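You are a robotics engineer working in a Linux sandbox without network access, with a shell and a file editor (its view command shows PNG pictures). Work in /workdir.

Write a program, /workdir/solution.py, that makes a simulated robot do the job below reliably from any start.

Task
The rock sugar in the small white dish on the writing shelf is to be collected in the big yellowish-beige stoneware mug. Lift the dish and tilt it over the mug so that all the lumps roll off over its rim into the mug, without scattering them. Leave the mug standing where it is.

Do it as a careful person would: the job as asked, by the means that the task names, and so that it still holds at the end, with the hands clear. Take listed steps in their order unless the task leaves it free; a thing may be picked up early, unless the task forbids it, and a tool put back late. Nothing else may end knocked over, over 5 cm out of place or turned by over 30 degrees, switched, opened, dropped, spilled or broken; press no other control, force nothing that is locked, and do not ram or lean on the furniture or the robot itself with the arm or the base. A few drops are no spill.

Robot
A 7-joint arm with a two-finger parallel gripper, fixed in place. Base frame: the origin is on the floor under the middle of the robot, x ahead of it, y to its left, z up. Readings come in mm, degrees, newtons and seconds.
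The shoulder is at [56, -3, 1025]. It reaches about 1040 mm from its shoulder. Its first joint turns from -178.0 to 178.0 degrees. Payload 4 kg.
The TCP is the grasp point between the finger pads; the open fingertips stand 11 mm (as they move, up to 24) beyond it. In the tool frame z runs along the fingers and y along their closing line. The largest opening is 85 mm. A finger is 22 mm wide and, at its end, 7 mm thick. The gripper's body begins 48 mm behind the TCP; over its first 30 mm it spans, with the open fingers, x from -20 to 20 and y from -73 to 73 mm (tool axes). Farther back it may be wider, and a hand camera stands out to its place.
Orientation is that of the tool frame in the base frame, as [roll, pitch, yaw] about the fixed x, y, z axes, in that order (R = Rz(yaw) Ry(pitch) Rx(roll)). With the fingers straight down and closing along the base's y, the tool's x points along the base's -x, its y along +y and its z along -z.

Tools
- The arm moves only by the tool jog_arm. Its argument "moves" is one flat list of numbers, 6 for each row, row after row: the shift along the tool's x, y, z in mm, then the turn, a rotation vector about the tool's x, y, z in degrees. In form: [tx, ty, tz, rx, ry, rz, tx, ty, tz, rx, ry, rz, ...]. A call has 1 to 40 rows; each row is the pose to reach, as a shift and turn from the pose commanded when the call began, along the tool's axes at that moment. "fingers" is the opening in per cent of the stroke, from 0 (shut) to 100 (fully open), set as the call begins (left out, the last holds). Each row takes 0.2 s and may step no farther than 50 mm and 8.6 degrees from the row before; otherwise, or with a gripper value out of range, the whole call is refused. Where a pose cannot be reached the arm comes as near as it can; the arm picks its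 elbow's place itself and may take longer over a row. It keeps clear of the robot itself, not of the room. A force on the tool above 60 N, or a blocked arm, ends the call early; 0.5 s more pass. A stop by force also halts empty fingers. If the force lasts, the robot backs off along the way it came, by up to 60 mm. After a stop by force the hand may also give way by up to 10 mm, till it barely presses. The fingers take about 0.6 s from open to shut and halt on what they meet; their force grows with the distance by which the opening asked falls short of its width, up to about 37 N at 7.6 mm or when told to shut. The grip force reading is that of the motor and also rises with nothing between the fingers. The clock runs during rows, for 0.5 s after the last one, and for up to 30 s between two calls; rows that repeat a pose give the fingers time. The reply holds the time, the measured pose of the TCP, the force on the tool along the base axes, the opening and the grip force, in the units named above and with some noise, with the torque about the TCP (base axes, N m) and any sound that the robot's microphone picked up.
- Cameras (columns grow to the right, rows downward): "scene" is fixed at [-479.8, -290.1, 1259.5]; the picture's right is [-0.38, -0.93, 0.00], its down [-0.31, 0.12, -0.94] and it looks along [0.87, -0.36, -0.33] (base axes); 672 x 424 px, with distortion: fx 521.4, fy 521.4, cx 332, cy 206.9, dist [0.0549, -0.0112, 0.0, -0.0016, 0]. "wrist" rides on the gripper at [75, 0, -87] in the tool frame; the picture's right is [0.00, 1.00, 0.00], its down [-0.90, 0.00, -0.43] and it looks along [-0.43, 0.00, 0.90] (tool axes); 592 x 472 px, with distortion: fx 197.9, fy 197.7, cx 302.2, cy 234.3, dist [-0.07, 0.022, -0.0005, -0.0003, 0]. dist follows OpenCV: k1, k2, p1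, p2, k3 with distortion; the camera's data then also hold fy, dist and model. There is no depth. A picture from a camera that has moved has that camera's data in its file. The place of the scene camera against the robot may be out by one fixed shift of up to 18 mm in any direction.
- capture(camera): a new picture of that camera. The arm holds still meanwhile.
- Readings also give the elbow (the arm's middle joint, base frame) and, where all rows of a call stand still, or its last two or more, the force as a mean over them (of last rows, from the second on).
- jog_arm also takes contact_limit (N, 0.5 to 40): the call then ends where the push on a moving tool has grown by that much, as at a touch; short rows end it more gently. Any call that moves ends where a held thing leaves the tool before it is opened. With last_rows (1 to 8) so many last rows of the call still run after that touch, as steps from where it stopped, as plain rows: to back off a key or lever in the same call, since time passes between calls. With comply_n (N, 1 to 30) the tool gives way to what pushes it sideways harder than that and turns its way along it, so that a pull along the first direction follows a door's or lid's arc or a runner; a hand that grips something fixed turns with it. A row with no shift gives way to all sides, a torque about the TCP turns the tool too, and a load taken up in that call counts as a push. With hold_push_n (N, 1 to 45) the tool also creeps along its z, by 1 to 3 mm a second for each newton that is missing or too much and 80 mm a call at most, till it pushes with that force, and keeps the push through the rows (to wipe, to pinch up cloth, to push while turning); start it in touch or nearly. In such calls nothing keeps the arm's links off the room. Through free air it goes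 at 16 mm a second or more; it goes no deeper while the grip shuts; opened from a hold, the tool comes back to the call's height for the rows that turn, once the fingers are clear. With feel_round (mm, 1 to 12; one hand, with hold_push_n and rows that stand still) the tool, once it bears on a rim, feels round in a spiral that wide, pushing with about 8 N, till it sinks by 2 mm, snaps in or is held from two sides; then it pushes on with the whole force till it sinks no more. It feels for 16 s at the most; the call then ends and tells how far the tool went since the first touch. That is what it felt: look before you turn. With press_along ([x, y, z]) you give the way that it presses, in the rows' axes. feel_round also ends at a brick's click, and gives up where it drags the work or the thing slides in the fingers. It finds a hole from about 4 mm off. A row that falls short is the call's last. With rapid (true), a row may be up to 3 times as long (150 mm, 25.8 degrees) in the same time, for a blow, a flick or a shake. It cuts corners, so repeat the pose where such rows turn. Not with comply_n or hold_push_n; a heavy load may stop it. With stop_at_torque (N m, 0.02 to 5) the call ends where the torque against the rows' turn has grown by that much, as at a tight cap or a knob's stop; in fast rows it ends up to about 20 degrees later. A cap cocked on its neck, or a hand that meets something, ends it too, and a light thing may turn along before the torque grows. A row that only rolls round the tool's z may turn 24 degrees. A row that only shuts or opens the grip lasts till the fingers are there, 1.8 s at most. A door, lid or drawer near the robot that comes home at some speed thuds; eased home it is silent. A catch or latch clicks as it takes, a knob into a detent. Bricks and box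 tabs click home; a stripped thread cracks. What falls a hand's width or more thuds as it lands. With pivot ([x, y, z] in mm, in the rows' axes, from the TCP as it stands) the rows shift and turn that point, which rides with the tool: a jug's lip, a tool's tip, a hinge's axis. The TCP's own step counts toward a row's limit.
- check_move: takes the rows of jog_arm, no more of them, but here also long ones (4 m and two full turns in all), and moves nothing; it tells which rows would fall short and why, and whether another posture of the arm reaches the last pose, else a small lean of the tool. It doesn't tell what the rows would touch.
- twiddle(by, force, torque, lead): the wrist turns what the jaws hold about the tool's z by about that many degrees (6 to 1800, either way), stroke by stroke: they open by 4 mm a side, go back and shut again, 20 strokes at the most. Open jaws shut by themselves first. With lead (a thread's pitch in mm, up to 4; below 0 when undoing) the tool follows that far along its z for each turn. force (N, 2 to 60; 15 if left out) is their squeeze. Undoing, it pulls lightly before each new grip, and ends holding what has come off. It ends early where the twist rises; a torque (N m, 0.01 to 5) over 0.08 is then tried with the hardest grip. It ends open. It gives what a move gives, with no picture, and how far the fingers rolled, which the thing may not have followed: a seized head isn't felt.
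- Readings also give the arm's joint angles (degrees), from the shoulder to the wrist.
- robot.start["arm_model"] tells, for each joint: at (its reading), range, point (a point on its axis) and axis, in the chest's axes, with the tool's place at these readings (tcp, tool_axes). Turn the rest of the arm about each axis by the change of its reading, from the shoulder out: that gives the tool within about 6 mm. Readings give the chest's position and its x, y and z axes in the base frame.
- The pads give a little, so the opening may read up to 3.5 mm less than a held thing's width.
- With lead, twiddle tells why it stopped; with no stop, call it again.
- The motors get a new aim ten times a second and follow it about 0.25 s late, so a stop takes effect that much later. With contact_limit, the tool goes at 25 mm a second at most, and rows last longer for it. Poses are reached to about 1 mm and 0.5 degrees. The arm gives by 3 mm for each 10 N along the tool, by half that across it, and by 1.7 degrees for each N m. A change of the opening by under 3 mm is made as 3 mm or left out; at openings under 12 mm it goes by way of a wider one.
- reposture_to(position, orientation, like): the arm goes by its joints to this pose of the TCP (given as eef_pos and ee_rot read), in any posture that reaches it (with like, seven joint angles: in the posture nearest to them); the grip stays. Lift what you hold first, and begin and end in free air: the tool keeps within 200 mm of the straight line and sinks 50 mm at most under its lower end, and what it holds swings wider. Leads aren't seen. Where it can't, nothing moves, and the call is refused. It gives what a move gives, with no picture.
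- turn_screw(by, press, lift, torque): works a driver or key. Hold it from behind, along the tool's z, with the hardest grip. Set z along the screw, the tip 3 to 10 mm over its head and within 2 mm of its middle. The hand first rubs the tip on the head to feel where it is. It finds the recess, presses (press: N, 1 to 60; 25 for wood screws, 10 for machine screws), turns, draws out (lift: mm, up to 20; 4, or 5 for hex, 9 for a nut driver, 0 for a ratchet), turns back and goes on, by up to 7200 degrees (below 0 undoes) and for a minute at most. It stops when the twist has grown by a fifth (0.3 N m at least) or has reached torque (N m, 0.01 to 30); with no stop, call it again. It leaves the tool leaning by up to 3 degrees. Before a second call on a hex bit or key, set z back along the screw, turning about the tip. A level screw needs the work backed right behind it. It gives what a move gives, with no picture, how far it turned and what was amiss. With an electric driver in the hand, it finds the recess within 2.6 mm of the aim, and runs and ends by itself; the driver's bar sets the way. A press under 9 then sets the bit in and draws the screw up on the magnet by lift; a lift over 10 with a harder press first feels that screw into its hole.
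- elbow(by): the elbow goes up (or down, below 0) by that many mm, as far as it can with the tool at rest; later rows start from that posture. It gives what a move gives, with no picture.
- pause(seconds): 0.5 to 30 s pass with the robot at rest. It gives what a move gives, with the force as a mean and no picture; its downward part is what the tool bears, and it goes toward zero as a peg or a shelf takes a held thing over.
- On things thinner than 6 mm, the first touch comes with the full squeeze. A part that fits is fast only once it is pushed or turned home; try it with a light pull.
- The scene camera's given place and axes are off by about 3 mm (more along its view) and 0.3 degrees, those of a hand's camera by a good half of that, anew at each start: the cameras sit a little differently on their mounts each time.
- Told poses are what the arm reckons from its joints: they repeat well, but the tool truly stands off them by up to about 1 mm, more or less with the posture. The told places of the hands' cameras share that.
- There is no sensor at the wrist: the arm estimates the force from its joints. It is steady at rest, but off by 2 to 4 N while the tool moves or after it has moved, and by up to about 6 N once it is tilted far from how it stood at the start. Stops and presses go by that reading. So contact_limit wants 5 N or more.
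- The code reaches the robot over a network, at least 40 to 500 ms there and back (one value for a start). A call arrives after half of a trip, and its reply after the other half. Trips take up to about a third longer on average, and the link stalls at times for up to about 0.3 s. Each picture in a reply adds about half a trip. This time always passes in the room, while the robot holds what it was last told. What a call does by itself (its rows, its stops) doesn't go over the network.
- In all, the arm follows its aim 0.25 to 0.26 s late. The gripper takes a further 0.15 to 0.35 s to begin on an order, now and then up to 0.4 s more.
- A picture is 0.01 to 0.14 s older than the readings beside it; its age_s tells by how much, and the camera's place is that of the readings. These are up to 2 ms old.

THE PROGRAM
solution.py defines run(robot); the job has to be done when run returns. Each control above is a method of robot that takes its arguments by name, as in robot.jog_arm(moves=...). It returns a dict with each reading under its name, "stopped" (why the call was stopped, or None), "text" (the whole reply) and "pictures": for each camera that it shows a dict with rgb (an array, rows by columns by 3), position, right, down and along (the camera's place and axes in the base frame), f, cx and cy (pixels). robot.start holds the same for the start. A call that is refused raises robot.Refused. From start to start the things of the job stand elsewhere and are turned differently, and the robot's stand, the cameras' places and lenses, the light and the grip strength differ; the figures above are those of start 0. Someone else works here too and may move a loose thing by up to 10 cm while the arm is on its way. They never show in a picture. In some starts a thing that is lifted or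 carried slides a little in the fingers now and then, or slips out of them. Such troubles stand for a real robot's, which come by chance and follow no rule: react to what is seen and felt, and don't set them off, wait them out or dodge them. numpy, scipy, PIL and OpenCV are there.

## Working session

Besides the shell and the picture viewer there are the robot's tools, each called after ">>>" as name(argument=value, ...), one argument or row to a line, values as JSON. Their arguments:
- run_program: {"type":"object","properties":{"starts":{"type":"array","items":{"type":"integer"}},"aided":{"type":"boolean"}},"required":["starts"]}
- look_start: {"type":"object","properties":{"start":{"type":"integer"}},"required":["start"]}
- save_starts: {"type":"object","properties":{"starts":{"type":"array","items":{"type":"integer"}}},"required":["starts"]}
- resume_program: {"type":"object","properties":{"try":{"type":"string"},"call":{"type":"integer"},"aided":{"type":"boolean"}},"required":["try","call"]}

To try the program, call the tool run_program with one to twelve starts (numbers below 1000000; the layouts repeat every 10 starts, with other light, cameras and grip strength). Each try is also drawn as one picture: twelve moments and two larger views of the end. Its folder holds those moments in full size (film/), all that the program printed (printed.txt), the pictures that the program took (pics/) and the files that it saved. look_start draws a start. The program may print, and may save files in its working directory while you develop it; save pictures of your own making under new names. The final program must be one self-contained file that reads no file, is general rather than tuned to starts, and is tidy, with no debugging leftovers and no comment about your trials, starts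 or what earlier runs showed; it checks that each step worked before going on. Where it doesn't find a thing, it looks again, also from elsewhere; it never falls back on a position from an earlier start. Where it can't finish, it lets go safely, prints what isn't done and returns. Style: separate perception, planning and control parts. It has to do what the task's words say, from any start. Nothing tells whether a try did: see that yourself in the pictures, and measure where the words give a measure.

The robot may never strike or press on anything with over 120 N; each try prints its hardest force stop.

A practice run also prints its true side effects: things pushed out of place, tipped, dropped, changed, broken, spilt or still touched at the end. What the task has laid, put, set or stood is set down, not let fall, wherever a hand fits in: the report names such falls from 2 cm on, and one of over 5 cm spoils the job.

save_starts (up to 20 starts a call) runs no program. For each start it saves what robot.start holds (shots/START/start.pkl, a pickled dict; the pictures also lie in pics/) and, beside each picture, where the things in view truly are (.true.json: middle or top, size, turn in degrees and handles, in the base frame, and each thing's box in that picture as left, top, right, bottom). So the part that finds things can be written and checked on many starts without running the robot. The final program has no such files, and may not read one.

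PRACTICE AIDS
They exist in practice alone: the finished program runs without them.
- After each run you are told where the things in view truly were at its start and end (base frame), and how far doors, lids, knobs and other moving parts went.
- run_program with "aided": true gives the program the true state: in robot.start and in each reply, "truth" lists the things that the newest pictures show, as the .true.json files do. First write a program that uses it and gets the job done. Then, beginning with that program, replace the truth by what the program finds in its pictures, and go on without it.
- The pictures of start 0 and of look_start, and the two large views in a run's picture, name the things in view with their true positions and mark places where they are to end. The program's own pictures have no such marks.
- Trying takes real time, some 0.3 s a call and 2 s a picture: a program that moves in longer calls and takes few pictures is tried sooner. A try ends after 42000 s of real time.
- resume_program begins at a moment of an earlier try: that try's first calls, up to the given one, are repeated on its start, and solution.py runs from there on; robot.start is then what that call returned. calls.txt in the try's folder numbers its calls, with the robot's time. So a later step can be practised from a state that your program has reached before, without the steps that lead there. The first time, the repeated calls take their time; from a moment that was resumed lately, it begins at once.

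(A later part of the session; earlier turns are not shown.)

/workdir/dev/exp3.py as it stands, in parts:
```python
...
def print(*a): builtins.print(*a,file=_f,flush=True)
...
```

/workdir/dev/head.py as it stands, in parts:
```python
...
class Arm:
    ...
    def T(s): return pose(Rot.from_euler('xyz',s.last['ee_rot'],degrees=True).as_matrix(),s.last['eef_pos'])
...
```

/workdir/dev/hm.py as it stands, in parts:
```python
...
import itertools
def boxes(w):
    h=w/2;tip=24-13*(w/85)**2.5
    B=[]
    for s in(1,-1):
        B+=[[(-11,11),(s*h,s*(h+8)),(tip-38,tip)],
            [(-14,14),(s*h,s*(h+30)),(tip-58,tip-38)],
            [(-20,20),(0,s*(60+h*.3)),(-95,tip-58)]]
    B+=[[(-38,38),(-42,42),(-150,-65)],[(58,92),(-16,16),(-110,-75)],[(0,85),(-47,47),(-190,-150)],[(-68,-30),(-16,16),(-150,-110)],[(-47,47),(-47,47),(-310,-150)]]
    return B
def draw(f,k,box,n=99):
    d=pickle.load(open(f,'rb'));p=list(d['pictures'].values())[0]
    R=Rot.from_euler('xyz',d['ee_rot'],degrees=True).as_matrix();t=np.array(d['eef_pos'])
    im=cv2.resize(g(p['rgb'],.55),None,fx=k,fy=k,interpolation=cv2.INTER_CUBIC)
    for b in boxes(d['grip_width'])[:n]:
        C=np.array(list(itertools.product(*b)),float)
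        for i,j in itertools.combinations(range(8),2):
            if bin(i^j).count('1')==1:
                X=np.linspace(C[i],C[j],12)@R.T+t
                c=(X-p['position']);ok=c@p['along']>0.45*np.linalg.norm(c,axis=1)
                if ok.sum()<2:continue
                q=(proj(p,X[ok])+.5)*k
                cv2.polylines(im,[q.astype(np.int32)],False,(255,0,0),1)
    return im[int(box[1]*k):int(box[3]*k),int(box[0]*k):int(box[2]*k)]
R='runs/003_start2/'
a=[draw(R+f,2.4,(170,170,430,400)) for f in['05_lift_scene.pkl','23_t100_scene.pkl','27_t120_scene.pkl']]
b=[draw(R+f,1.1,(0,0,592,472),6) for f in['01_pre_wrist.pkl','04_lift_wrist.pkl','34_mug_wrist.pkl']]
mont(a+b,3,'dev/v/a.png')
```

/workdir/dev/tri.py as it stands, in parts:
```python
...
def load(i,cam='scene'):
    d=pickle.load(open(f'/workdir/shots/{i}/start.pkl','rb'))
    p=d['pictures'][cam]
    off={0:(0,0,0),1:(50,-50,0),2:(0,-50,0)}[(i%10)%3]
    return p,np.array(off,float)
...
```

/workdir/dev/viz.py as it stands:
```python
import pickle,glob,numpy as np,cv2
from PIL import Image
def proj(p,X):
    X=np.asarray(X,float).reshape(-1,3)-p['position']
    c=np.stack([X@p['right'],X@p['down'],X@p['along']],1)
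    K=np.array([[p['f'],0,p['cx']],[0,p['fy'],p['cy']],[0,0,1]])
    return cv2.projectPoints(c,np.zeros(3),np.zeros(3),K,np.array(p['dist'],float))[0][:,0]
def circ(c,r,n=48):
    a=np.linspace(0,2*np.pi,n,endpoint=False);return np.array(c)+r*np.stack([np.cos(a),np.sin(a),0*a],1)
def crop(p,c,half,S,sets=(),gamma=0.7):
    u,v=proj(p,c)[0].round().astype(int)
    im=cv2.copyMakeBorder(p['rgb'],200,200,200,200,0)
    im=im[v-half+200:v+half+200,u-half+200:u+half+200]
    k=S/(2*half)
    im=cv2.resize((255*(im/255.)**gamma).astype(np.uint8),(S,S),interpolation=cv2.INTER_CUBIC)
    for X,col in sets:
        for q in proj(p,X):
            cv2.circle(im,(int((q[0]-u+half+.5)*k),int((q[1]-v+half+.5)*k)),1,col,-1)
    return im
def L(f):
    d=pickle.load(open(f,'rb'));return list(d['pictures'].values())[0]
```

View /workdir/dev/v/a.png

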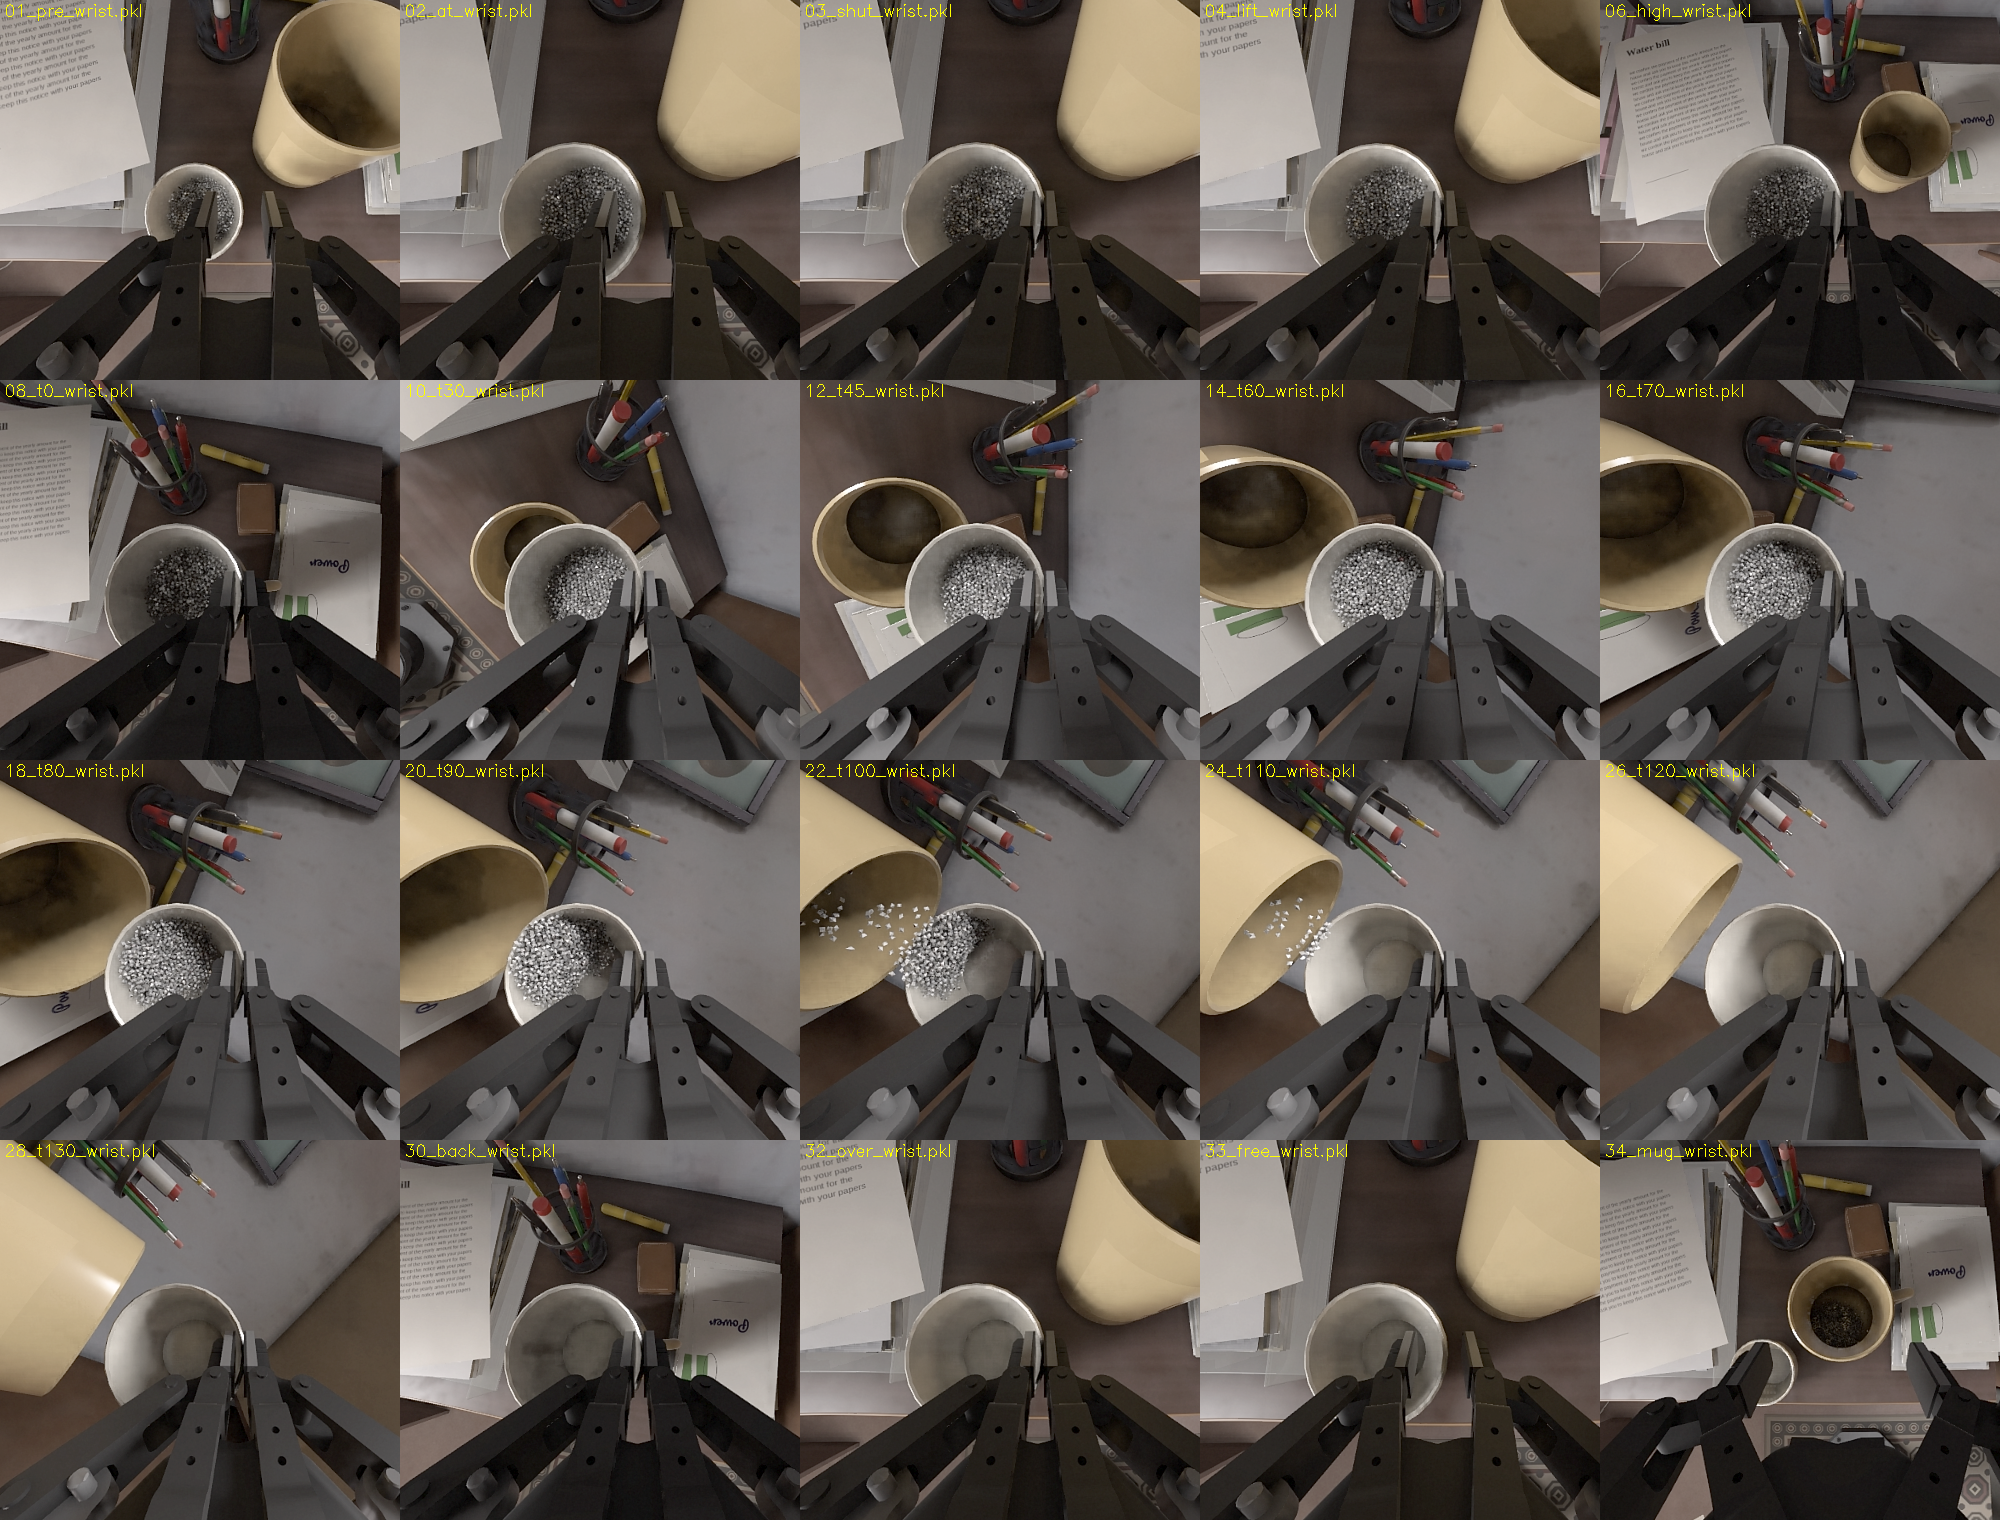

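```bash
cd /workdir; python3 - <<'E'
import pickle
d=pickle.load(open('runs/003_start2/04_lift_wrist.pkl','rb'));print(d.keys(),d['text'])
s=open('dev/hm.py').read()
s=s.replace("def draw(f,k,box,n=99):","def cam(p):\n    T=np.eye(4);T[:3,:3]=np.column_stack([p['right'],p['down'],p['along']]);T[:3,3]=p['position'];return T\nS=pickle.load(open('shots/2/start.pkl','rb'));T0=np.eye(4);T0[:3,:3]=Rot.from_euler('xyz',S['ee_rot'],degrees=True).as_matrix();T0[:3,3]=S['eef_pos']\nMT=np.linalg.inv(cam(S['pictures']['wrist']))@T0\ndef draw(f,k,box,n=99,w=6,wf=None):")
s=s.replace("R=Rot.from_euler('xyz',d['ee_rot'],degrees=True).as_matrix();t=np.array(d['eef_pos'])","T=cam(L(wf or f))@MT;R=T[:3,:3];t=T[:3,3]").replace("boxes(d['grip_width'])","boxes(w)")
s=s.replace("a=[draw(R+f,2.4,(170,170,430,400)) for f in['05_lift_scene.pkl','23_t100_scene.pkl','27_t120_scene.pkl']]","a=[draw(R+f,2.4,(170,170,430,400),wf=R+w) for f,w in[('05_lift_scene.pkl','04_lift_wrist.pkl'),('23_t100_scene.pkl','22_t100_wrist.pkl'),('27_t120_scene.pkl','26_t120_wrist.pkl')]]")
s=s.replace("(0,0,592,472),6) for f in['01_pre_wrist.pkl','04_lift_wrist.pkl','34_mug_wrist.pkl']]","(0,0,592,472),6,w) for f,w in[('01_pre_wrist.pkl',29.6),('04_lift_wrist.pkl',6),('34_mug_wrist.pkl',85)]]")
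open('dev/hm.py','w').write(s)
E
python3 dev/hm.py
```

```text
dict_keys(['stopped', 'text', 'taken', 'truth', 'pictures']) taken
```

View /workdir/dev/v/a.png

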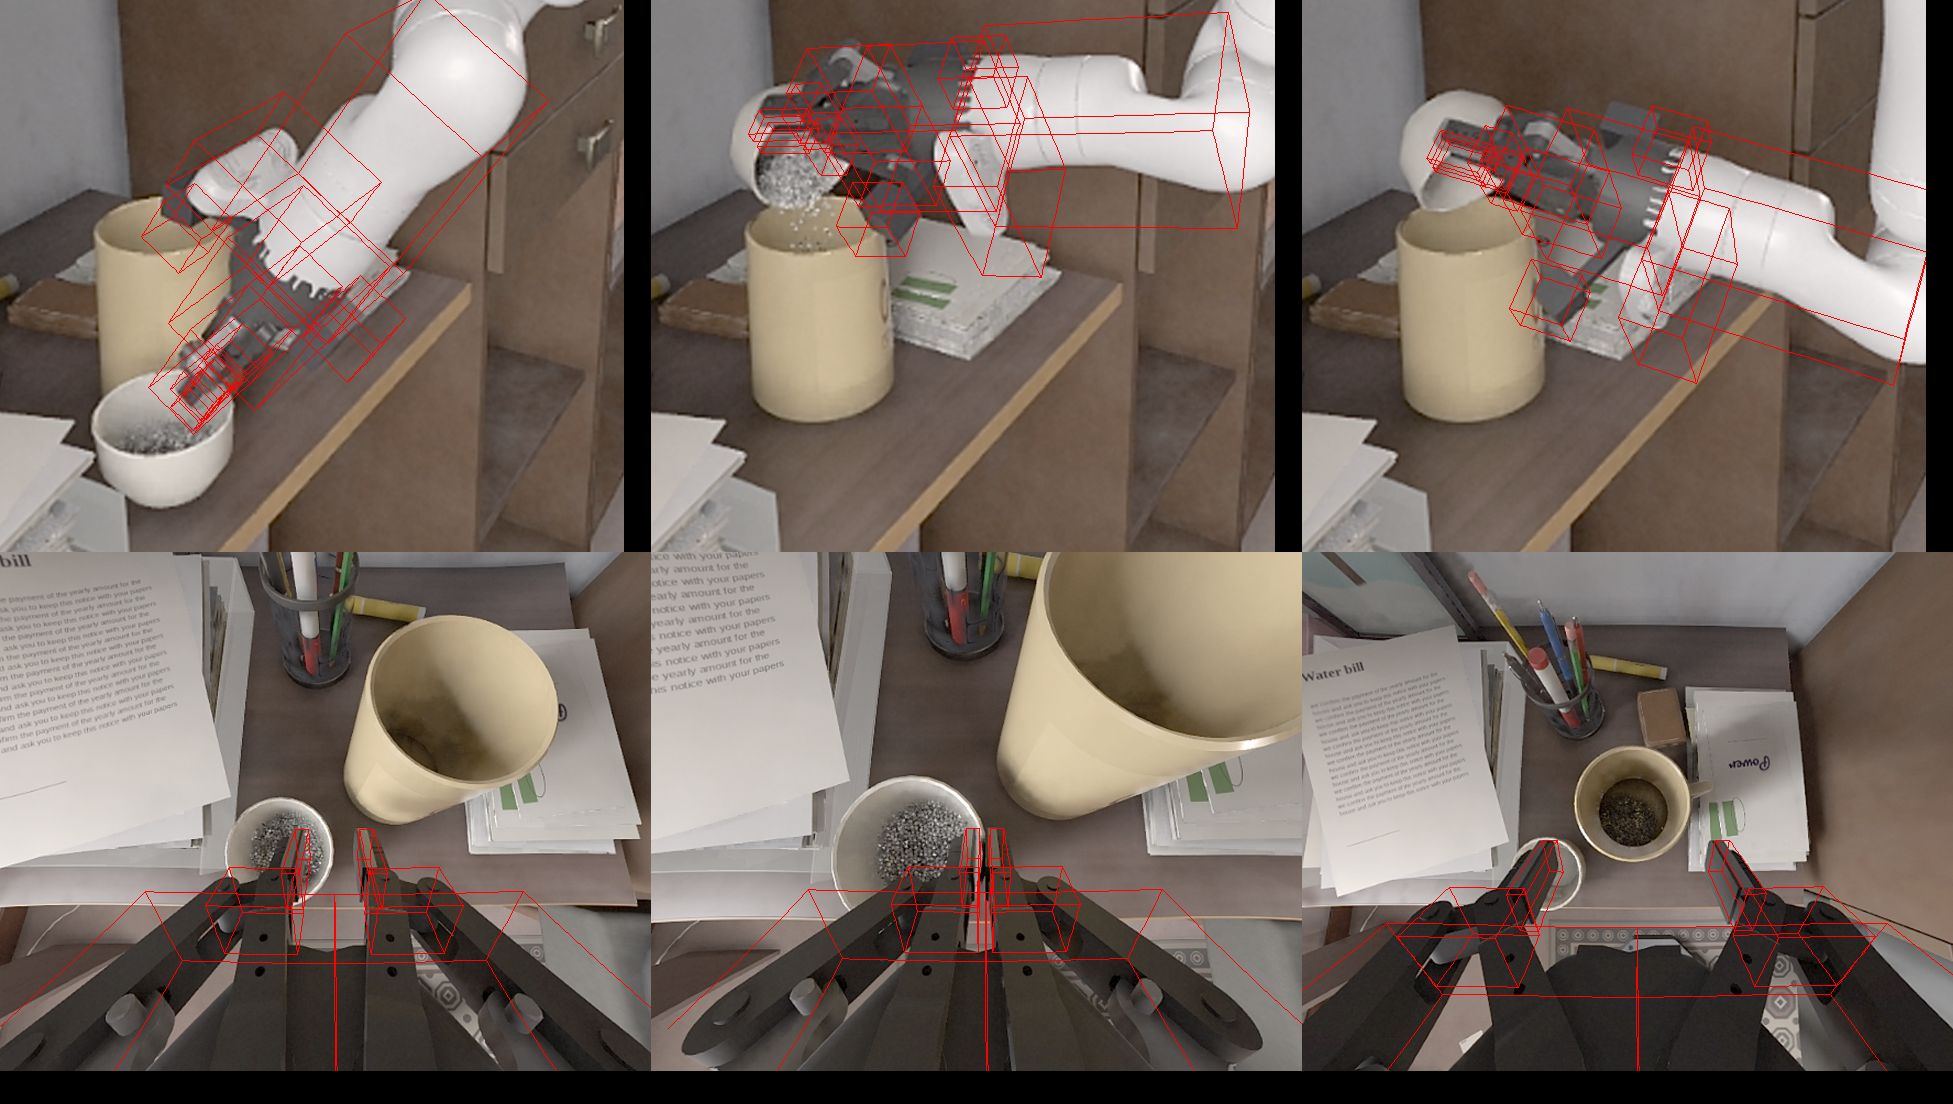

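```bash
cd /workdir; mkdir -p src; cat > src/a_head.py <<'E'
"""Pour the rock sugar from the small white dish into the big stoneware mug.

The hand camera finds the round rims of both vessels. The dish is wider than the
jaws, so it is pinched by its wall, tilted about its lip over the mug until it is
seen to be empty, and set back in its place.

Lengths are in mm and angles in degrees. A pose is a 4 x 4 matrix. A vessel's own
frame lies in the middle of its rim, with z up along its axis.
"""
import itertools
from dataclasses import dataclass

import cv2
import numpy as np
from scipy.ndimage import map_coordinates
from scipy.optimize import least_squares
from scipy.spatial.transform import Rotation

# ------------------------------------------------------------------ geometry

UP = np.array([0.0, 0.0, 1.0])


def pose(rotation=np.eye(3), position=(0.0, 0.0, 0.0)):
    matrix = np.eye(4)
    matrix[:3, :3], matrix[:3, 3] = rotation, position
    return matrix


def turn(axes, angles):
    """Rotation about the named axes (capitals: each about the already turned one)."""
    return Rotation.from_euler(axes, angles, degrees=True).as_matrix()


def apply(matrix, points):
    return points @ matrix[:3, :3].T + matrix[:3, 3]


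def at_height(matrix, z):
    return pose(matrix[:3, :3], (matrix[0, 3], matrix[1, 3], z))


def raised(matrix, by):
    return at_height(matrix, matrix[2, 3] + by)


def separation(a, b):
    """Distance and angle between two poses."""
    angle = Rotation.from_matrix(a[:3, :3].T @ b[:3, :3]).magnitude()
    return np.linalg.norm(a[:3, 3] - b[:3, 3]), np.degrees(angle)


def tilt_of(rotation):
    return np.degrees(np.arccos(np.clip(rotation[2, 2], -1.0, 1.0)))


def level_distance(a, b):
    return np.linalg.norm((a - b)[..., :2], axis=-1)


def direction(heading):
    return np.array([np.cos(np.radians(heading)), np.sin(np.radians(heading)), 0.0])


def circle(radius, z=0.0, count=120):
    angle = np.linspace(0.0, 2 * np.pi, count, endpoint=False)
    return np.column_stack([radius * np.cos(angle), radius * np.sin(angle), np.full(count, z)])


@dataclass(frozen=True)
class Vessel:
    name: str
    profile: tuple  # (outer radius, depth under the rim), from the rim to the foot
    wall: float
    yellow: bool

    @property
    def radius(self):
        return self.profile[0][0]

    @property
    def height(self):
        return self.profile[-1][1]

    @property
    def outline(self):
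        return np.vstack([circle(radius, -depth, 48) for radius, depth in self.profile])


DISH = Vessel("dish", ((45.0, 0.0), (43.5, 25.0), (27.0, 50.0)), wall=3.5, yellow=False)
MUG = Vessel("mug", ((49.5, 0.0), (54.0, 135.0)), wall=3.5, yellow=True)

FINGER_WIDTH = 22.0
FINGERTIP = 24.0  # beyond the TCP, with the jaws nearly shut


def block(front, back):
    """Corners of a solid between two rectangles, each given as (x range, y range, z)."""
    return np.array([(x, y, z) for xs, ys, z in (front, back) for x in xs for y in ys], float)


def finger_blocks(opening):
    """The fingers and their linkage in the tool frame."""
    inner, tip = opening / 2, FINGERTIP - 13.0 * (opening / 85.0) ** 2.5
    blocks = []
    for side in (1, -1):
        def section(half_width, near, far, z):
            return (-half_width, half_width), (side * near, side * far), z
        blocks.append(block(section(11, inner, inner + 8, tip),
                            section(12, inner, inner + 15, tip - 40)))
        blocks.append(block(section(15, inner, inner + 27, tip - 42),
                            section(20, 0, 66 + inner / 5, -75)))
    return blocks


BODY_BLOCKS = [
    block(((-22, 22), (-68, 68), -70), ((-22, 22), (-68, 68), -100)),   # knuckles
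    block(((-30, 30), (-42, 42), -55), ((-38, 38), (-42, 42), -150)),   # palm
    block(((60, 90), (-15, 15), -78), ((55, 90), (-15, 15), -115)),     # hand camera
    block(((-68, -30), (-16, 16), -100), ((-68, -30), (-16, 16), -150)),  # cable box
    block(((-47, 85), (-47, 47), -150), ((-47, 85), (-47, 47), -190)),  # flange
    block(((-47, 47), (-47, 47), -190), ((-47, 47), (-47, 47), -310)),  # wrist
]


def hand_points(opening):
    """Points that fill the whole hand, in the tool frame."""
    share = np.array(list(itertools.product(np.linspace(0, 1, 4), repeat=3)))
    corner = np.array(list(itertools.product((0, 1), repeat=3)))
    weights = np.where(corner, share[:, None], 1 - share[:, None]).prod(axis=2)
    return np.vstack([weights @ solid for solid in finger_blocks(opening) + BODY_BLOCKS])


E
cat > src/b_perc.py <<'E'
# ---------------------------------------------------------------- perception

YELLOW = 0.16       # share of yellow in a pixel from which it may belong to the mug
MIN_SUPPORT = 0.6   # share of a rim's visible length that has to lie on an edge


def camera_pose(picture):
    axes = np.column_stack([picture["right"], picture["down"], picture["along"]])
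    return pose(Rotation.from_matrix(axes).as_matrix(), picture["position"])


class View:
    """A picture with its camera. Given the tool's pose, the fingers in it are masked."""

    def __init__(self, picture, tool=None, opening=None):
        self.tool = tool
        self.camera = camera_pose(picture)
        self.position = self.camera[:3, 3]
        self.focal = np.array([picture["f"], picture.get("fy", picture["f"])])
        self.centre = np.array([picture["cx"], picture["cy"]])
        self.distortion = np.asarray(picture.get("dist", np.zeros(5)), float)
        rgb = cv2.GaussianBlur(np.asarray(picture["rgb"], np.float32), (0, 0), 0.7)
        self.grey = rgb.mean(axis=2)
        self.white = rgb.min(axis=2)
        self.tint = rgb[..., :2].min(axis=2) - rgb[..., 2]
        self.yellow = cv2.GaussianBlur(self.tint / (self.grey + 8), (0, 0), 1.0)
        self.clear = np.zeros(self.grey.shape, np.float32)
        self.clear[3:-3, 3:-3] = 1
        if tool is not None:
            for solid in finger_blocks(opening) + BODY_BLOCKS[:2]:
                self.hide(apply(tool, solid))

    def project(self, points):
        """Pixels of points in the base frame; far outside for those behind the camera."""
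        local = (points - self.position) @ self.camera[:3, :3]
        ahead = local[..., 2] > 0.3 * np.linalg.norm(local, axis=-1)
        depth = np.where(ahead, local[..., 2], np.inf)
        x, y = local[..., 0] / depth, local[..., 1] / depth
        k1, k2, p1, p2, k3 = self.distortion
        r2 = x * x + y * y
        gain = 1 + r2 * (k1 + r2 * (k2 + r2 * k3))
        bent = np.stack([x * gain + 2 * p1 * x * y + p2 * (r2 + 2 * x * x),
                         y * gain + 2 * p2 * x * y + p1 * (r2 + 2 * y * y)], axis=-1)
        return np.where(ahead[..., None], bent * self.focal + self.centre, -1e4)

    def hide(self, points):
        """Mask the convex body that these points span."""
        pixels = self.project(points)
        pixels = pixels[pixels[:, 0] > -1e4]
        if len(pixels) > 2:
            hull = cv2.convexHull(pixels.round().astype(np.int32))
            cv2.fillConvexPoly(self.clear, hull, 0)
            cv2.polylines(self.clear, [hull], True, 0, 5)

    def shows(self, pixels):
        return read(self.clear, pixels) > 0.99


def read(image, pixels):
    return map_coordinates(image, [pixels[..., 1], pixels[..., 0]], order=1)


@dataclass
class Rim:
    frame: np.ndarray  # in the base frame
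    support: float     # share of its visible length that lies on an edge
    visible: float     # share of its length that the picture shows

    @property
    def centre(self):
        return self.frame[:3, 3]

    @property
    def trusted(self):
        return self.support >= MIN_SUPPORT and self.visible >= 0.35


def rim_edges(view, vessel, frame, reach):
    """Edge pixels within `reach` pixels of a rim, with its points and their normals.

    Where the outer wall faces the camera, the rim's inner edge is the sharp one.
    """
    outward = circle(1.0)
    sight = view.position - apply(frame, outward * vessel.radius)
    sight /= np.linalg.norm(sight, axis=1, keepdims=True)
    facing = np.sum(outward @ frame[:3, :3].T * sight, axis=1)
    inner = facing > 0.1
    points = outward * np.where(inner, vessel.radius - vessel.wall, vessel.radius)[:, None]
    pixels = view.project(apply(frame, points))
    along = view.project(apply(frame, points + np.cross(UP, outward))) - pixels
    normals = along[:, ::-1] * (1, -1) / (np.linalg.norm(along, axis=1, keepdims=True) + 1e-9)
    normals *= np.sign(np.sum(normals * (view.project(apply(frame, 1.02 * points)) - pixels),
                              axis=1, keepdims=True))
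    steps = np.arange(-reach - 0.5, reach + 0.51, 0.25)
    lines = pixels[:, None] + steps[None, :, None] * normals[:, None]
    values = read(view.tint if vessel.yellow else view.white, lines)
    values[inner] = -read(view.grey, lines[inner])
    fall = (values[:, :-4] - values[:, 4:]) * view.shows(lines[:, 2:-2])
    best = fall.argmax(axis=1)
    visible = view.shows(pixels)
    found = visible & (fall.max(axis=1) > 1.0) & (best > 0) & (best < fall.shape[1] - 1)
    edges = lines[np.arange(len(lines)), best + 2]
    return points[found], edges[found], normals[found], visible.mean()


def fit_rim(view, vessel, guess, spread, reaches=(6, 4, 2.5, 2.5)):
    """Fit a rim to the picture's edges.

    `spread` tells how far it may be expected to shift along, and tip about, the
    axes of `guess`: x, y, z in mm, then x, y in degrees.
    """
    def moved(change):
        change = change * spread
        return guess @ pose(turn("xy", change[3:]), change[:3])

    def misses(change):
        return np.sum((view.project(apply(moved(change), points)) - edges) * normals, axis=1)

    change = np.zeros(5)
    for reach in reaches:
        points, edges, normals, visible = rim_edges(view, vessel, moved(change), reach)
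        if len(points) < 20:
            return Rim(guess, 0.0, visible)
        scale = reach / 4
        change = least_squares(
            lambda c: np.concatenate([np.arcsinh(2 * misses(c) / scale), c]), change,
            loss="soft_l1", max_nfev=30).x
    on_edge = np.sum(np.abs(misses(change)) < 1.0)
    return Rim(moved(change), on_edge / (visible * len(circle(1.0))), visible)


def has_colour_of(view, vessel, frame):
    """Whether what lies inside a rim is yellow for the mug, or pale for the dish."""
    def around(image, share):
        pixels = view.project(apply(frame, circle(share * vessel.radius)))
        return read(image, pixels[view.shows(pixels)])

    yellow = np.concatenate([around(view.yellow, share) for share in (0.5, 0.8, 0.95)])
    inside, outside = around(view.white, 0.95), around(view.white, 1.3)
    if min(len(inside), len(outside)) < 20:
        return False
    if vessel.yellow:
        return np.mean(yellow > YELLOW) > 0.75
    return np.mean(yellow > YELLOW) < 0.4 and np.median(inside) > 1.25 * np.percentile(outside, 25)


def ring_candidates(view, vessel, heights, count=10):
    """Likely middles of a level rim between two heights, the likeliest first.

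    Seen as if from straight above, level circles are round, and their size tells
    their height.
    """
    scale, half = 170, 380
    ticks = np.arange(-half, half + 1) / scale
    rays = np.stack([*np.meshgrid(ticks, ticks), np.full((len(ticks),) * 2, -1.0)], axis=-1)
    pixels = view.project(view.position + rays).astype(np.float32)

    def from_above(image):
        return cv2.remap(image, pixels, None, cv2.INTER_LINEAR)

    clear = cv2.erode(from_above(view.clear), np.ones((5, 5), np.uint8))
    light = cv2.GaussianBlur(from_above(np.log(view.white + 12)), (0, 0), 0.8)
    yellow = (from_above(view.yellow) > YELLOW).astype(np.float32)
    wanted = yellow if vessel.yellow else 1 - yellow
    dy, dx = np.gradient(light)
    weight = clear / (dx * dx + dy * dy + 0.015 ** 2)
    straight, slanted = (dx * dx - dy * dy) * weight, 2 * dx * dy * weight

    drops = np.clip(view.position[2] - np.array(heights[::-1]), 80.0, None)
    largest, smallest = vessel.radius * scale / drops
    peaks = []
    for radius in np.geomspace(smallest, largest, 2 + int(np.log(largest / smallest) / 0.04)):
        y, x = np.mgrid[-int(radius) - 4:int(radius) + 5, -int(radius) - 4:int(radius) + 5]
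        ring = np.exp(-0.5 * ((np.hypot(x, y) - radius) / (0.7 + radius / 60)) ** 2)
        ring /= ring.sum()
        angle = 2 * np.arctan2(y, x)
        score = (cv2.filter2D(straight, -1, ring * np.cos(angle))
                 + cv2.filter2D(slanted, -1, ring * np.sin(angle)))
        score *= cv2.blur(wanted, (int(1.2 * radius) | 1,) * 2)
        for _ in range(3):
            _, value, _, (column, row) = cv2.minMaxLoc(score)
            drop = vessel.radius * scale / radius
            peaks.append((value, view.position + drop * rays[row, column]))
            cv2.circle(score, (column, row), int(radius / 2), 0, -1)
    peaks.sort(key=lambda peak: -peak[0])
    return [centre for value, centre in peaks[:count] if value > 0.12]


def find_standing(view, vessel, heights, height_spread=30.0):
    """The middle of the vessel's rim, if the view shows it upright between two heights."""
    spread = np.array([30.0, 30.0, height_spread, 0.01, 0.01])
    rims = []
    for centre in ring_candidates(view, vessel, heights):
        if height_spread < 30.0:
            share = (np.mean(heights) - view.position[2]) / (centre[2] - view.position[2])
            centre = view.position + share * (centre - view.position)
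        rim = fit_rim(view, vessel, pose(position=centre), spread)
        if (rim.trusted and heights[0] <= rim.centre[2] <= heights[1]
                and has_colour_of(view, vessel, rim.frame)):
            rims.append(rim)
    if not rims:
        return None
    return max(rims, key=lambda rim: rim.support * np.sqrt(rim.visible))


E
cat > dev/data.py <<'E'
import pickle,glob,os,re,sys,numpy as np,importlib.util,types,time
from scipy.spatial.transform import Rotation as Rot
def loadsol(parts=('a_head','b_perc')):
    m=types.ModuleType('sol');sys.modules['sol']=m
    exec(''.join(open(f'/workdir/src/{p}.py').read() for p in parts),m.__dict__);return m
def truth(d):
    th={t['name']:t for t in d.get('truth',[])};o={}
    if 'sugar dish' in th:o['dish']=np.array(th['sugar dish']['centre'])+[0,0,25];o['dt']=th['sugar dish']
    if 'stoneware mug' in th:o['mug']=np.array(th['stoneware mug']['centre'])+[16.3,4.4,68]
    return o
def start_truth(s):
    off=np.array({0:(0,0,0),1:(50,-50,0),2:(0,-50,0)}[(s%10)%3]);return dict(dish=np.array([200,-620,770.])+off,mug=np.array([90.3,-699.6,855])+off)
def mount(S,s):
    d=pickle.load(open(f'/workdir/shots/{s}/start.pkl','rb'))
    T0=S.pose(S.turn('xyz',d['ee_rot']),d['eef_pos']);return np.linalg.inv(S.camera_pose(d['pictures']['wrist']))@T0
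W={'s1':85,'s2':85,'mug':85,'pre':28,'low':28}
def frames(S,pat,tags):
    for r in sorted(glob.glob('/workdir/runs/'+pat)):
        s=int(r.split('start')[1]);M=mount(S,s)
        for f in sorted(glob.glob(r+'/*_wrist.pkl')):
            tag=os.path.basename(f).split('_')[1]
            if tag not in tags:continue
            d=pickle.load(open(f,'rb'));p=d['pictures']['wrist']
            yield os.path.basename(r),s,tag,S.View(p,S.camera_pose(p)@M,W.get(tag,6)),truth(d),p
E
cat > dev/t1.py <<'E'
from data import *
S=loadsol()
np.set_printoptions(precision=1,suppress=True)
def show(r,t): return 'None' if r is None else f'{r.centre-t} s{r.support:.2f} v{r.visible:.2f}'
for r,s,tag,v,T,p in frames(S,'00[45]_*',('s1','s2','pre','low','mug')):
    t=time.time()
    m=S.find_standing(v,S.MUG,(v.position[2]-650,v.position[2]-100))
    d=S.find_standing(v,S.DISH,(740,800))
    print(r,tag,'mug',show(m,T['mug']),'| dish',show(d,T['dish']),f'{time.time()-t:.1f}s')
E
cd dev; python3 t1.py
```

```text
004_start0 s1 mug [ 2.3 -0.1 -3.1] s0.98 v1.00 | dish [ 2.   0.8 -2.9] s1.00 v1.00 3.0s
004_start0 s2 mug [ 2.  -0.7 -1.8] s0.99 v1.00 | dish [ 1.4  0.1 -2.4] s1.00 v1.00 3.2s
004_start0 pre mug [ 2.3  0.1 -1.8] s0.80 v1.00 | dish [ 1.6  0.4 -3.4] s1.00 v0.73 3.2s
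004_start0 low mug None | dish [ 1.9  0.5 -4. ] s0.99 v0.71 3.3s
004_start0 mug mug [ 1.7 -0.  -1.9] s0.95 v1.00 | dish [ 2.1  0.5 -3.3] s1.00 v0.71 3.1s
004_start1 s1 mug [1.3 0.2 3.7] s0.99 v1.00 | dish [1.  0.2 4.3] s0.99 v1.00 3.0s
004_start1 s2 mug [1.3 0.1 2.9] s0.97 v1.00 | dish [1.  0.5 3.7] s1.00 v1.00 3.0s
004_start1 pre mug [0.8 0.4 2.7] s0.90 v1.00 | dish [0.2 0.4 1.9] s1.00 v0.72 3.1s
004_start1 low mug None | dish [0.4 1.  0.6] s1.00 v0.72 3.4s
004_start1 mug mug [0.6 0.8 3.5] s0.94 v1.00 | dish [1.2 0.2 0.9] s0.99 v0.78 3.2s
004_start10 s1 mug [0.6 0.5 1. ] s1.00 v1.00 | dish [0.8 0.6 1.6] s1.00 v1.00 3.1s
004_start10 s2 mug [1.3 1.5 1.3] s0.89 v1.00 | dish [1.  1.6 0.5] s1.00 v1.00 3.2s
004_start10 pre mug [0.5 1.8 2.2] s0.76 v1.00 | dish [0.4 1.1 0.1] s1.00 v0.73 3.1s
004_start10 low mug None | dish [ 0.6  1.1 -0.1] s0.99 v0.72 3.2s
004_start11 s1 mug [-1.   1.   3.9] s0.97 v1.00 | dish [-0.6 -0.8  2.6] s0.98 v1.00 2.9s
004_start11 s2 mug [-0.3  1.3  3.1] s0.96 v1.00 | dish [-0.6  0.9  3.8] s1.00 v1.00 2.9s
004_start11 pre mug [-0.2  0.8  2.1] s0.78 v1.00 | dish [-0.5  0.5  1.3] s0.91 v0.75 3.1s
004_start11 low mug None | dish [0.5 0.1 1.1] s0.94 v0.72 3.2s
004_start11 mug mug [-0.7  0.6  3.1] s0.97 v1.00 | dish [ 0.1  0.6 -0.3] s0.98 v0.72 3.1s
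004_start12 s1 mug [ 0.7  0.2 -2.1] s1.00 v1.00 | dish [ 0.9  0.4 -1.2] s0.99 v1.00 3.0s
004_start12 s2 mug [ 0.8  0.4 -2.6] s0.97 v1.00 | dish [ 1.   1.  -2.1] s1.00 v1.00 2.9s
004_start12 pre mug [ 0.4  0.3 -1.9] s0.79 v1.00 | dish [ 0.7  0.2 -3.2] s1.00 v0.73 3.1s
004_start12 low mug None | dish [ 1.3  0.6 -3.5] s0.99 v0.72 3.1s
004_start12 mug mug [ 0.9  0.5 -1. ] s0.93 v1.00 | dish None 2.9s
004_start3 s1 mug [ 1.9 -0.6  4.1] s0.98 v1.00 | dish [ 0.9 -0.5  6.2] s0.96 v1.00 2.8s
004_start3 s2 mug [ 2.  -0.1  3.9] s0.99 v1.00 | dish [ 1.3 -0.2  4.3] s1.00 v1.00 2.9s
004_start3 pre mug [ 1.8 -0.   3. ] s0.87 v1.00 | dish [ 1.1 -0.5  1.7] s1.00 v0.72 3.0s
004_start3 low mug None | dish [ 1.6 -0.   1.5] s0.95 v0.70 3.3s
004_start3 mug mug [1.2 0.2 4.2] s0.94 v1.00 | dish [1.4 0.2 3.7] s0.98 v0.71 2.9s
004_start4 s1 mug [1.2 0.2 3.1] s0.97 v1.00 | dish [1.  0.1 4.2] s0.99 v1.00 3.1s
004_start4 s2 mug [1.8 0.9 4.1] s0.98 v1.00 | dish [1.7 0.5 3.8] s1.00 v1.00 3.0s
004_start4 pre mug [1.2 1.2 4.5] s0.83 v1.00 | dish [1.3 0.1 2.4] s1.00 v0.72 3.1s
004_start4 low mug None | dish [ 1.1 -0.1  1.8] s0.99 v0.70 3.2s
004_start4 mug mug [1.  0.1 4.3] s0.93 v1.00 | dish [ 1.4 -0.2  2.9] s1.00 v0.71 3.0s
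004_start5 s1 mug [ 0.9 -1.5 -0.6] s1.00 v1.00 | dish [ 0.8 -1.9 -0.6] s1.00 v1.00 3.0s
004_start5 s2 mug [ 1.5 -1.6 -0.6] s1.00 v1.00 | dish [ 1.3 -2.  -1.3] s1.00 v1.00 3.1s
004_start5 pre mug [ 1.2 -1.2 -0.7] s0.82 v1.00 | dish [ 1.1 -1.7 -2.8] s1.00 v0.74 3.0s
004_start5 low mug None | dish [ 0.9 -1.6 -3.6] s1.00 v0.72 3.4s
004_start5 mug mug [ 0.7 -1.1 -0.3] s0.94 v1.00 | dish [ 1.2 -1.7 -1.5] s1.00 v0.72 3.0s
004_start6 s1 mug [ 2.5 -1.7 -0.8] s1.00 v1.00 | dish [ 2.2 -2.  -1.9] s1.00 v1.00 3.0s
004_start6 s2 mug [ 2.4 -1.6 -0.5] s0.99 v1.00 | dish [ 1.5 -1.7 -1.8] s1.00 v1.00 3.0s
004_start6 pre mug [ 1.7 -1.2 -0.8] s0.84 v1.00 | dish [ 1.4 -1.6 -3.7] s1.00 v0.72 3.1s
004_start6 low mug None | dish [ 1.6 -1.5 -3.3] s1.00 v0.71 3.3s
004_start6 mug mug [ 1.5 -1.4 -1.1] s0.95 v1.00 | dish [ 1.5 -1.5 -2.9] s1.00 v0.72 2.9s
004_start7 s1 mug [ 3.8 -1.4  0.4] s1.00 v1.00 | dish [ 3.6 -1.6 -1.3] s1.00 v1.00 2.9s
004_start7 s2 mug [ 3.6 -0.7  1.6] s1.00 v1.00 | dish [ 2.9 -1.2 -0.4] s1.00 v1.00 2.9s
004_start7 pre mug [ 3.6 -0.7  0.9] s0.82 v1.00 | dish [ 3.2 -1.2 -2.4] s1.00 v0.72 2.9s
004_start7 low mug None | dish [ 3.4 -0.6 -2.7] s0.94 v0.72 3.0s
004_start7 mug mug [ 3.2 -0.4  0.4] s0.95 v1.00 | dish [ 3.2 -1.1 -1.8] s1.00 v0.71 2.7s
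004_start8 s1 mug [ 1.6 -1.4 -0. ] s1.00 v1.00 | dish [ 1.8 -2.3 -2.1] s1.00 v1.00 2.7s
004_start8 s2 mug [ 1.8 -1.4 -0.6] s1.00 v1.00 | dish [ 1.3 -1.7 -2.5] s1.00 v1.00 2.8s
004_start8 pre mug [ 1.5 -1.1 -0.2] s0.87 v1.00 | dish [ 1.4 -1.6 -2.7] s1.00 v0.72 2.8s
004_start8 low mug None | dish [ 2.  -1.9 -3.3] s0.99 v0.72 2.9s
004_start8 mug mug [ 1.3 -1.8 -0.6] s0.94 v1.00 | dish [ 1.6 -1.9 -3. ] s1.00 v0.72 2.6s
004_start9 s1 mug [0.5 0.1 1. ] s1.00 v1.00 | dish [ 0.8 -0.7 -0.4] s1.00 v1.00 2.5s
004_start9 s2 mug [1.4 0.2 0.9] s1.00 v1.00 | dish [ 1.1 -0.2 -0.7] s1.00 v1.00 2.6s
004_start9 pre mug [1.1 0.6 1. ] s0.80 v1.00 | dish [ 1.1 -0.2 -2. ] s1.00 v0.73 2.8s
004_start9 low mug None | dish [ 1.5  0.  -2.1] s0.99 v0.71 3.0s
004_start9 mug mug [0.5 0.2 0.8] s0.93 v1.00 | dish [ 0.4 -0.3 -1.1] s1.00 v0.72 2.7s
005_start1 s1 mug [ 1.8 -0.1  4. ] s0.98 v1.00 | dish [ 1.5 -0.3  4.8] s1.00 v1.00 2.7s
005_start1 pre mug [1.2 0.1 2.5] s0.82 v1.00 | dish [0.6 0.1 1.5] s1.00 v0.82 2.7s
005_start10 s1 mug [0.9 0.7 1.3] s0.98 v1.00 | dish [1.  0.7 1.4] s1.00 v1.00 2.5s
005_start10 pre mug [1.1 1.2 2.5] s0.74 v1.00 | dish [ 0.7  0.9 -0.1] s1.00 v0.82 2.7s
005_start6 s1 mug [ 2.7 -0.8 -0.5] s0.99 v1.00 | dish [ 2.6 -1.3 -2.3] s1.00 v1.00 2.6s
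005_start6 pre mug [ 2.4 -0.7 -0.4] s0.83 v1.00 | dish [ 1.7 -0.6 -3.4] s1.00 v0.81 2.7s
005_start7 s1 mug [ 3.8 -0.3  1. ] s0.99 v1.00 | dish [ 3.6 -0.9 -1.4] s1.00 v1.00 2.5s
005_start7 pre mug [ 3.9 -0.5  0.5] s0.78 v1.00 | dish [ 3.5 -0.1 -2.8] s1.00 v0.82 2.6s
005_start8 s1 mug [ 1.7 -0.9 -0.5] s0.99 v1.00 | dish [ 1.6 -1.8 -2.1] s1.00 v1.00 2.6s
005_start8 pre mug [ 2.  -0.6 -0.3] s0.82 v1.00 | dish [ 1.5 -0.9 -3.6] s1.00 v0.82 2.8s
005_start9 s1 mug [1.1 0.4 1.3] s1.00 v1.00 | dish [ 1.1 -0.6 -0.7] s1.00 v1.00 2.6s
005_start9 pre mug [1.  0.3 1.3] s0.78 v1.00 | dish [ 0.7  0.  -1.5] s1.00 v0.82 2.8s
```

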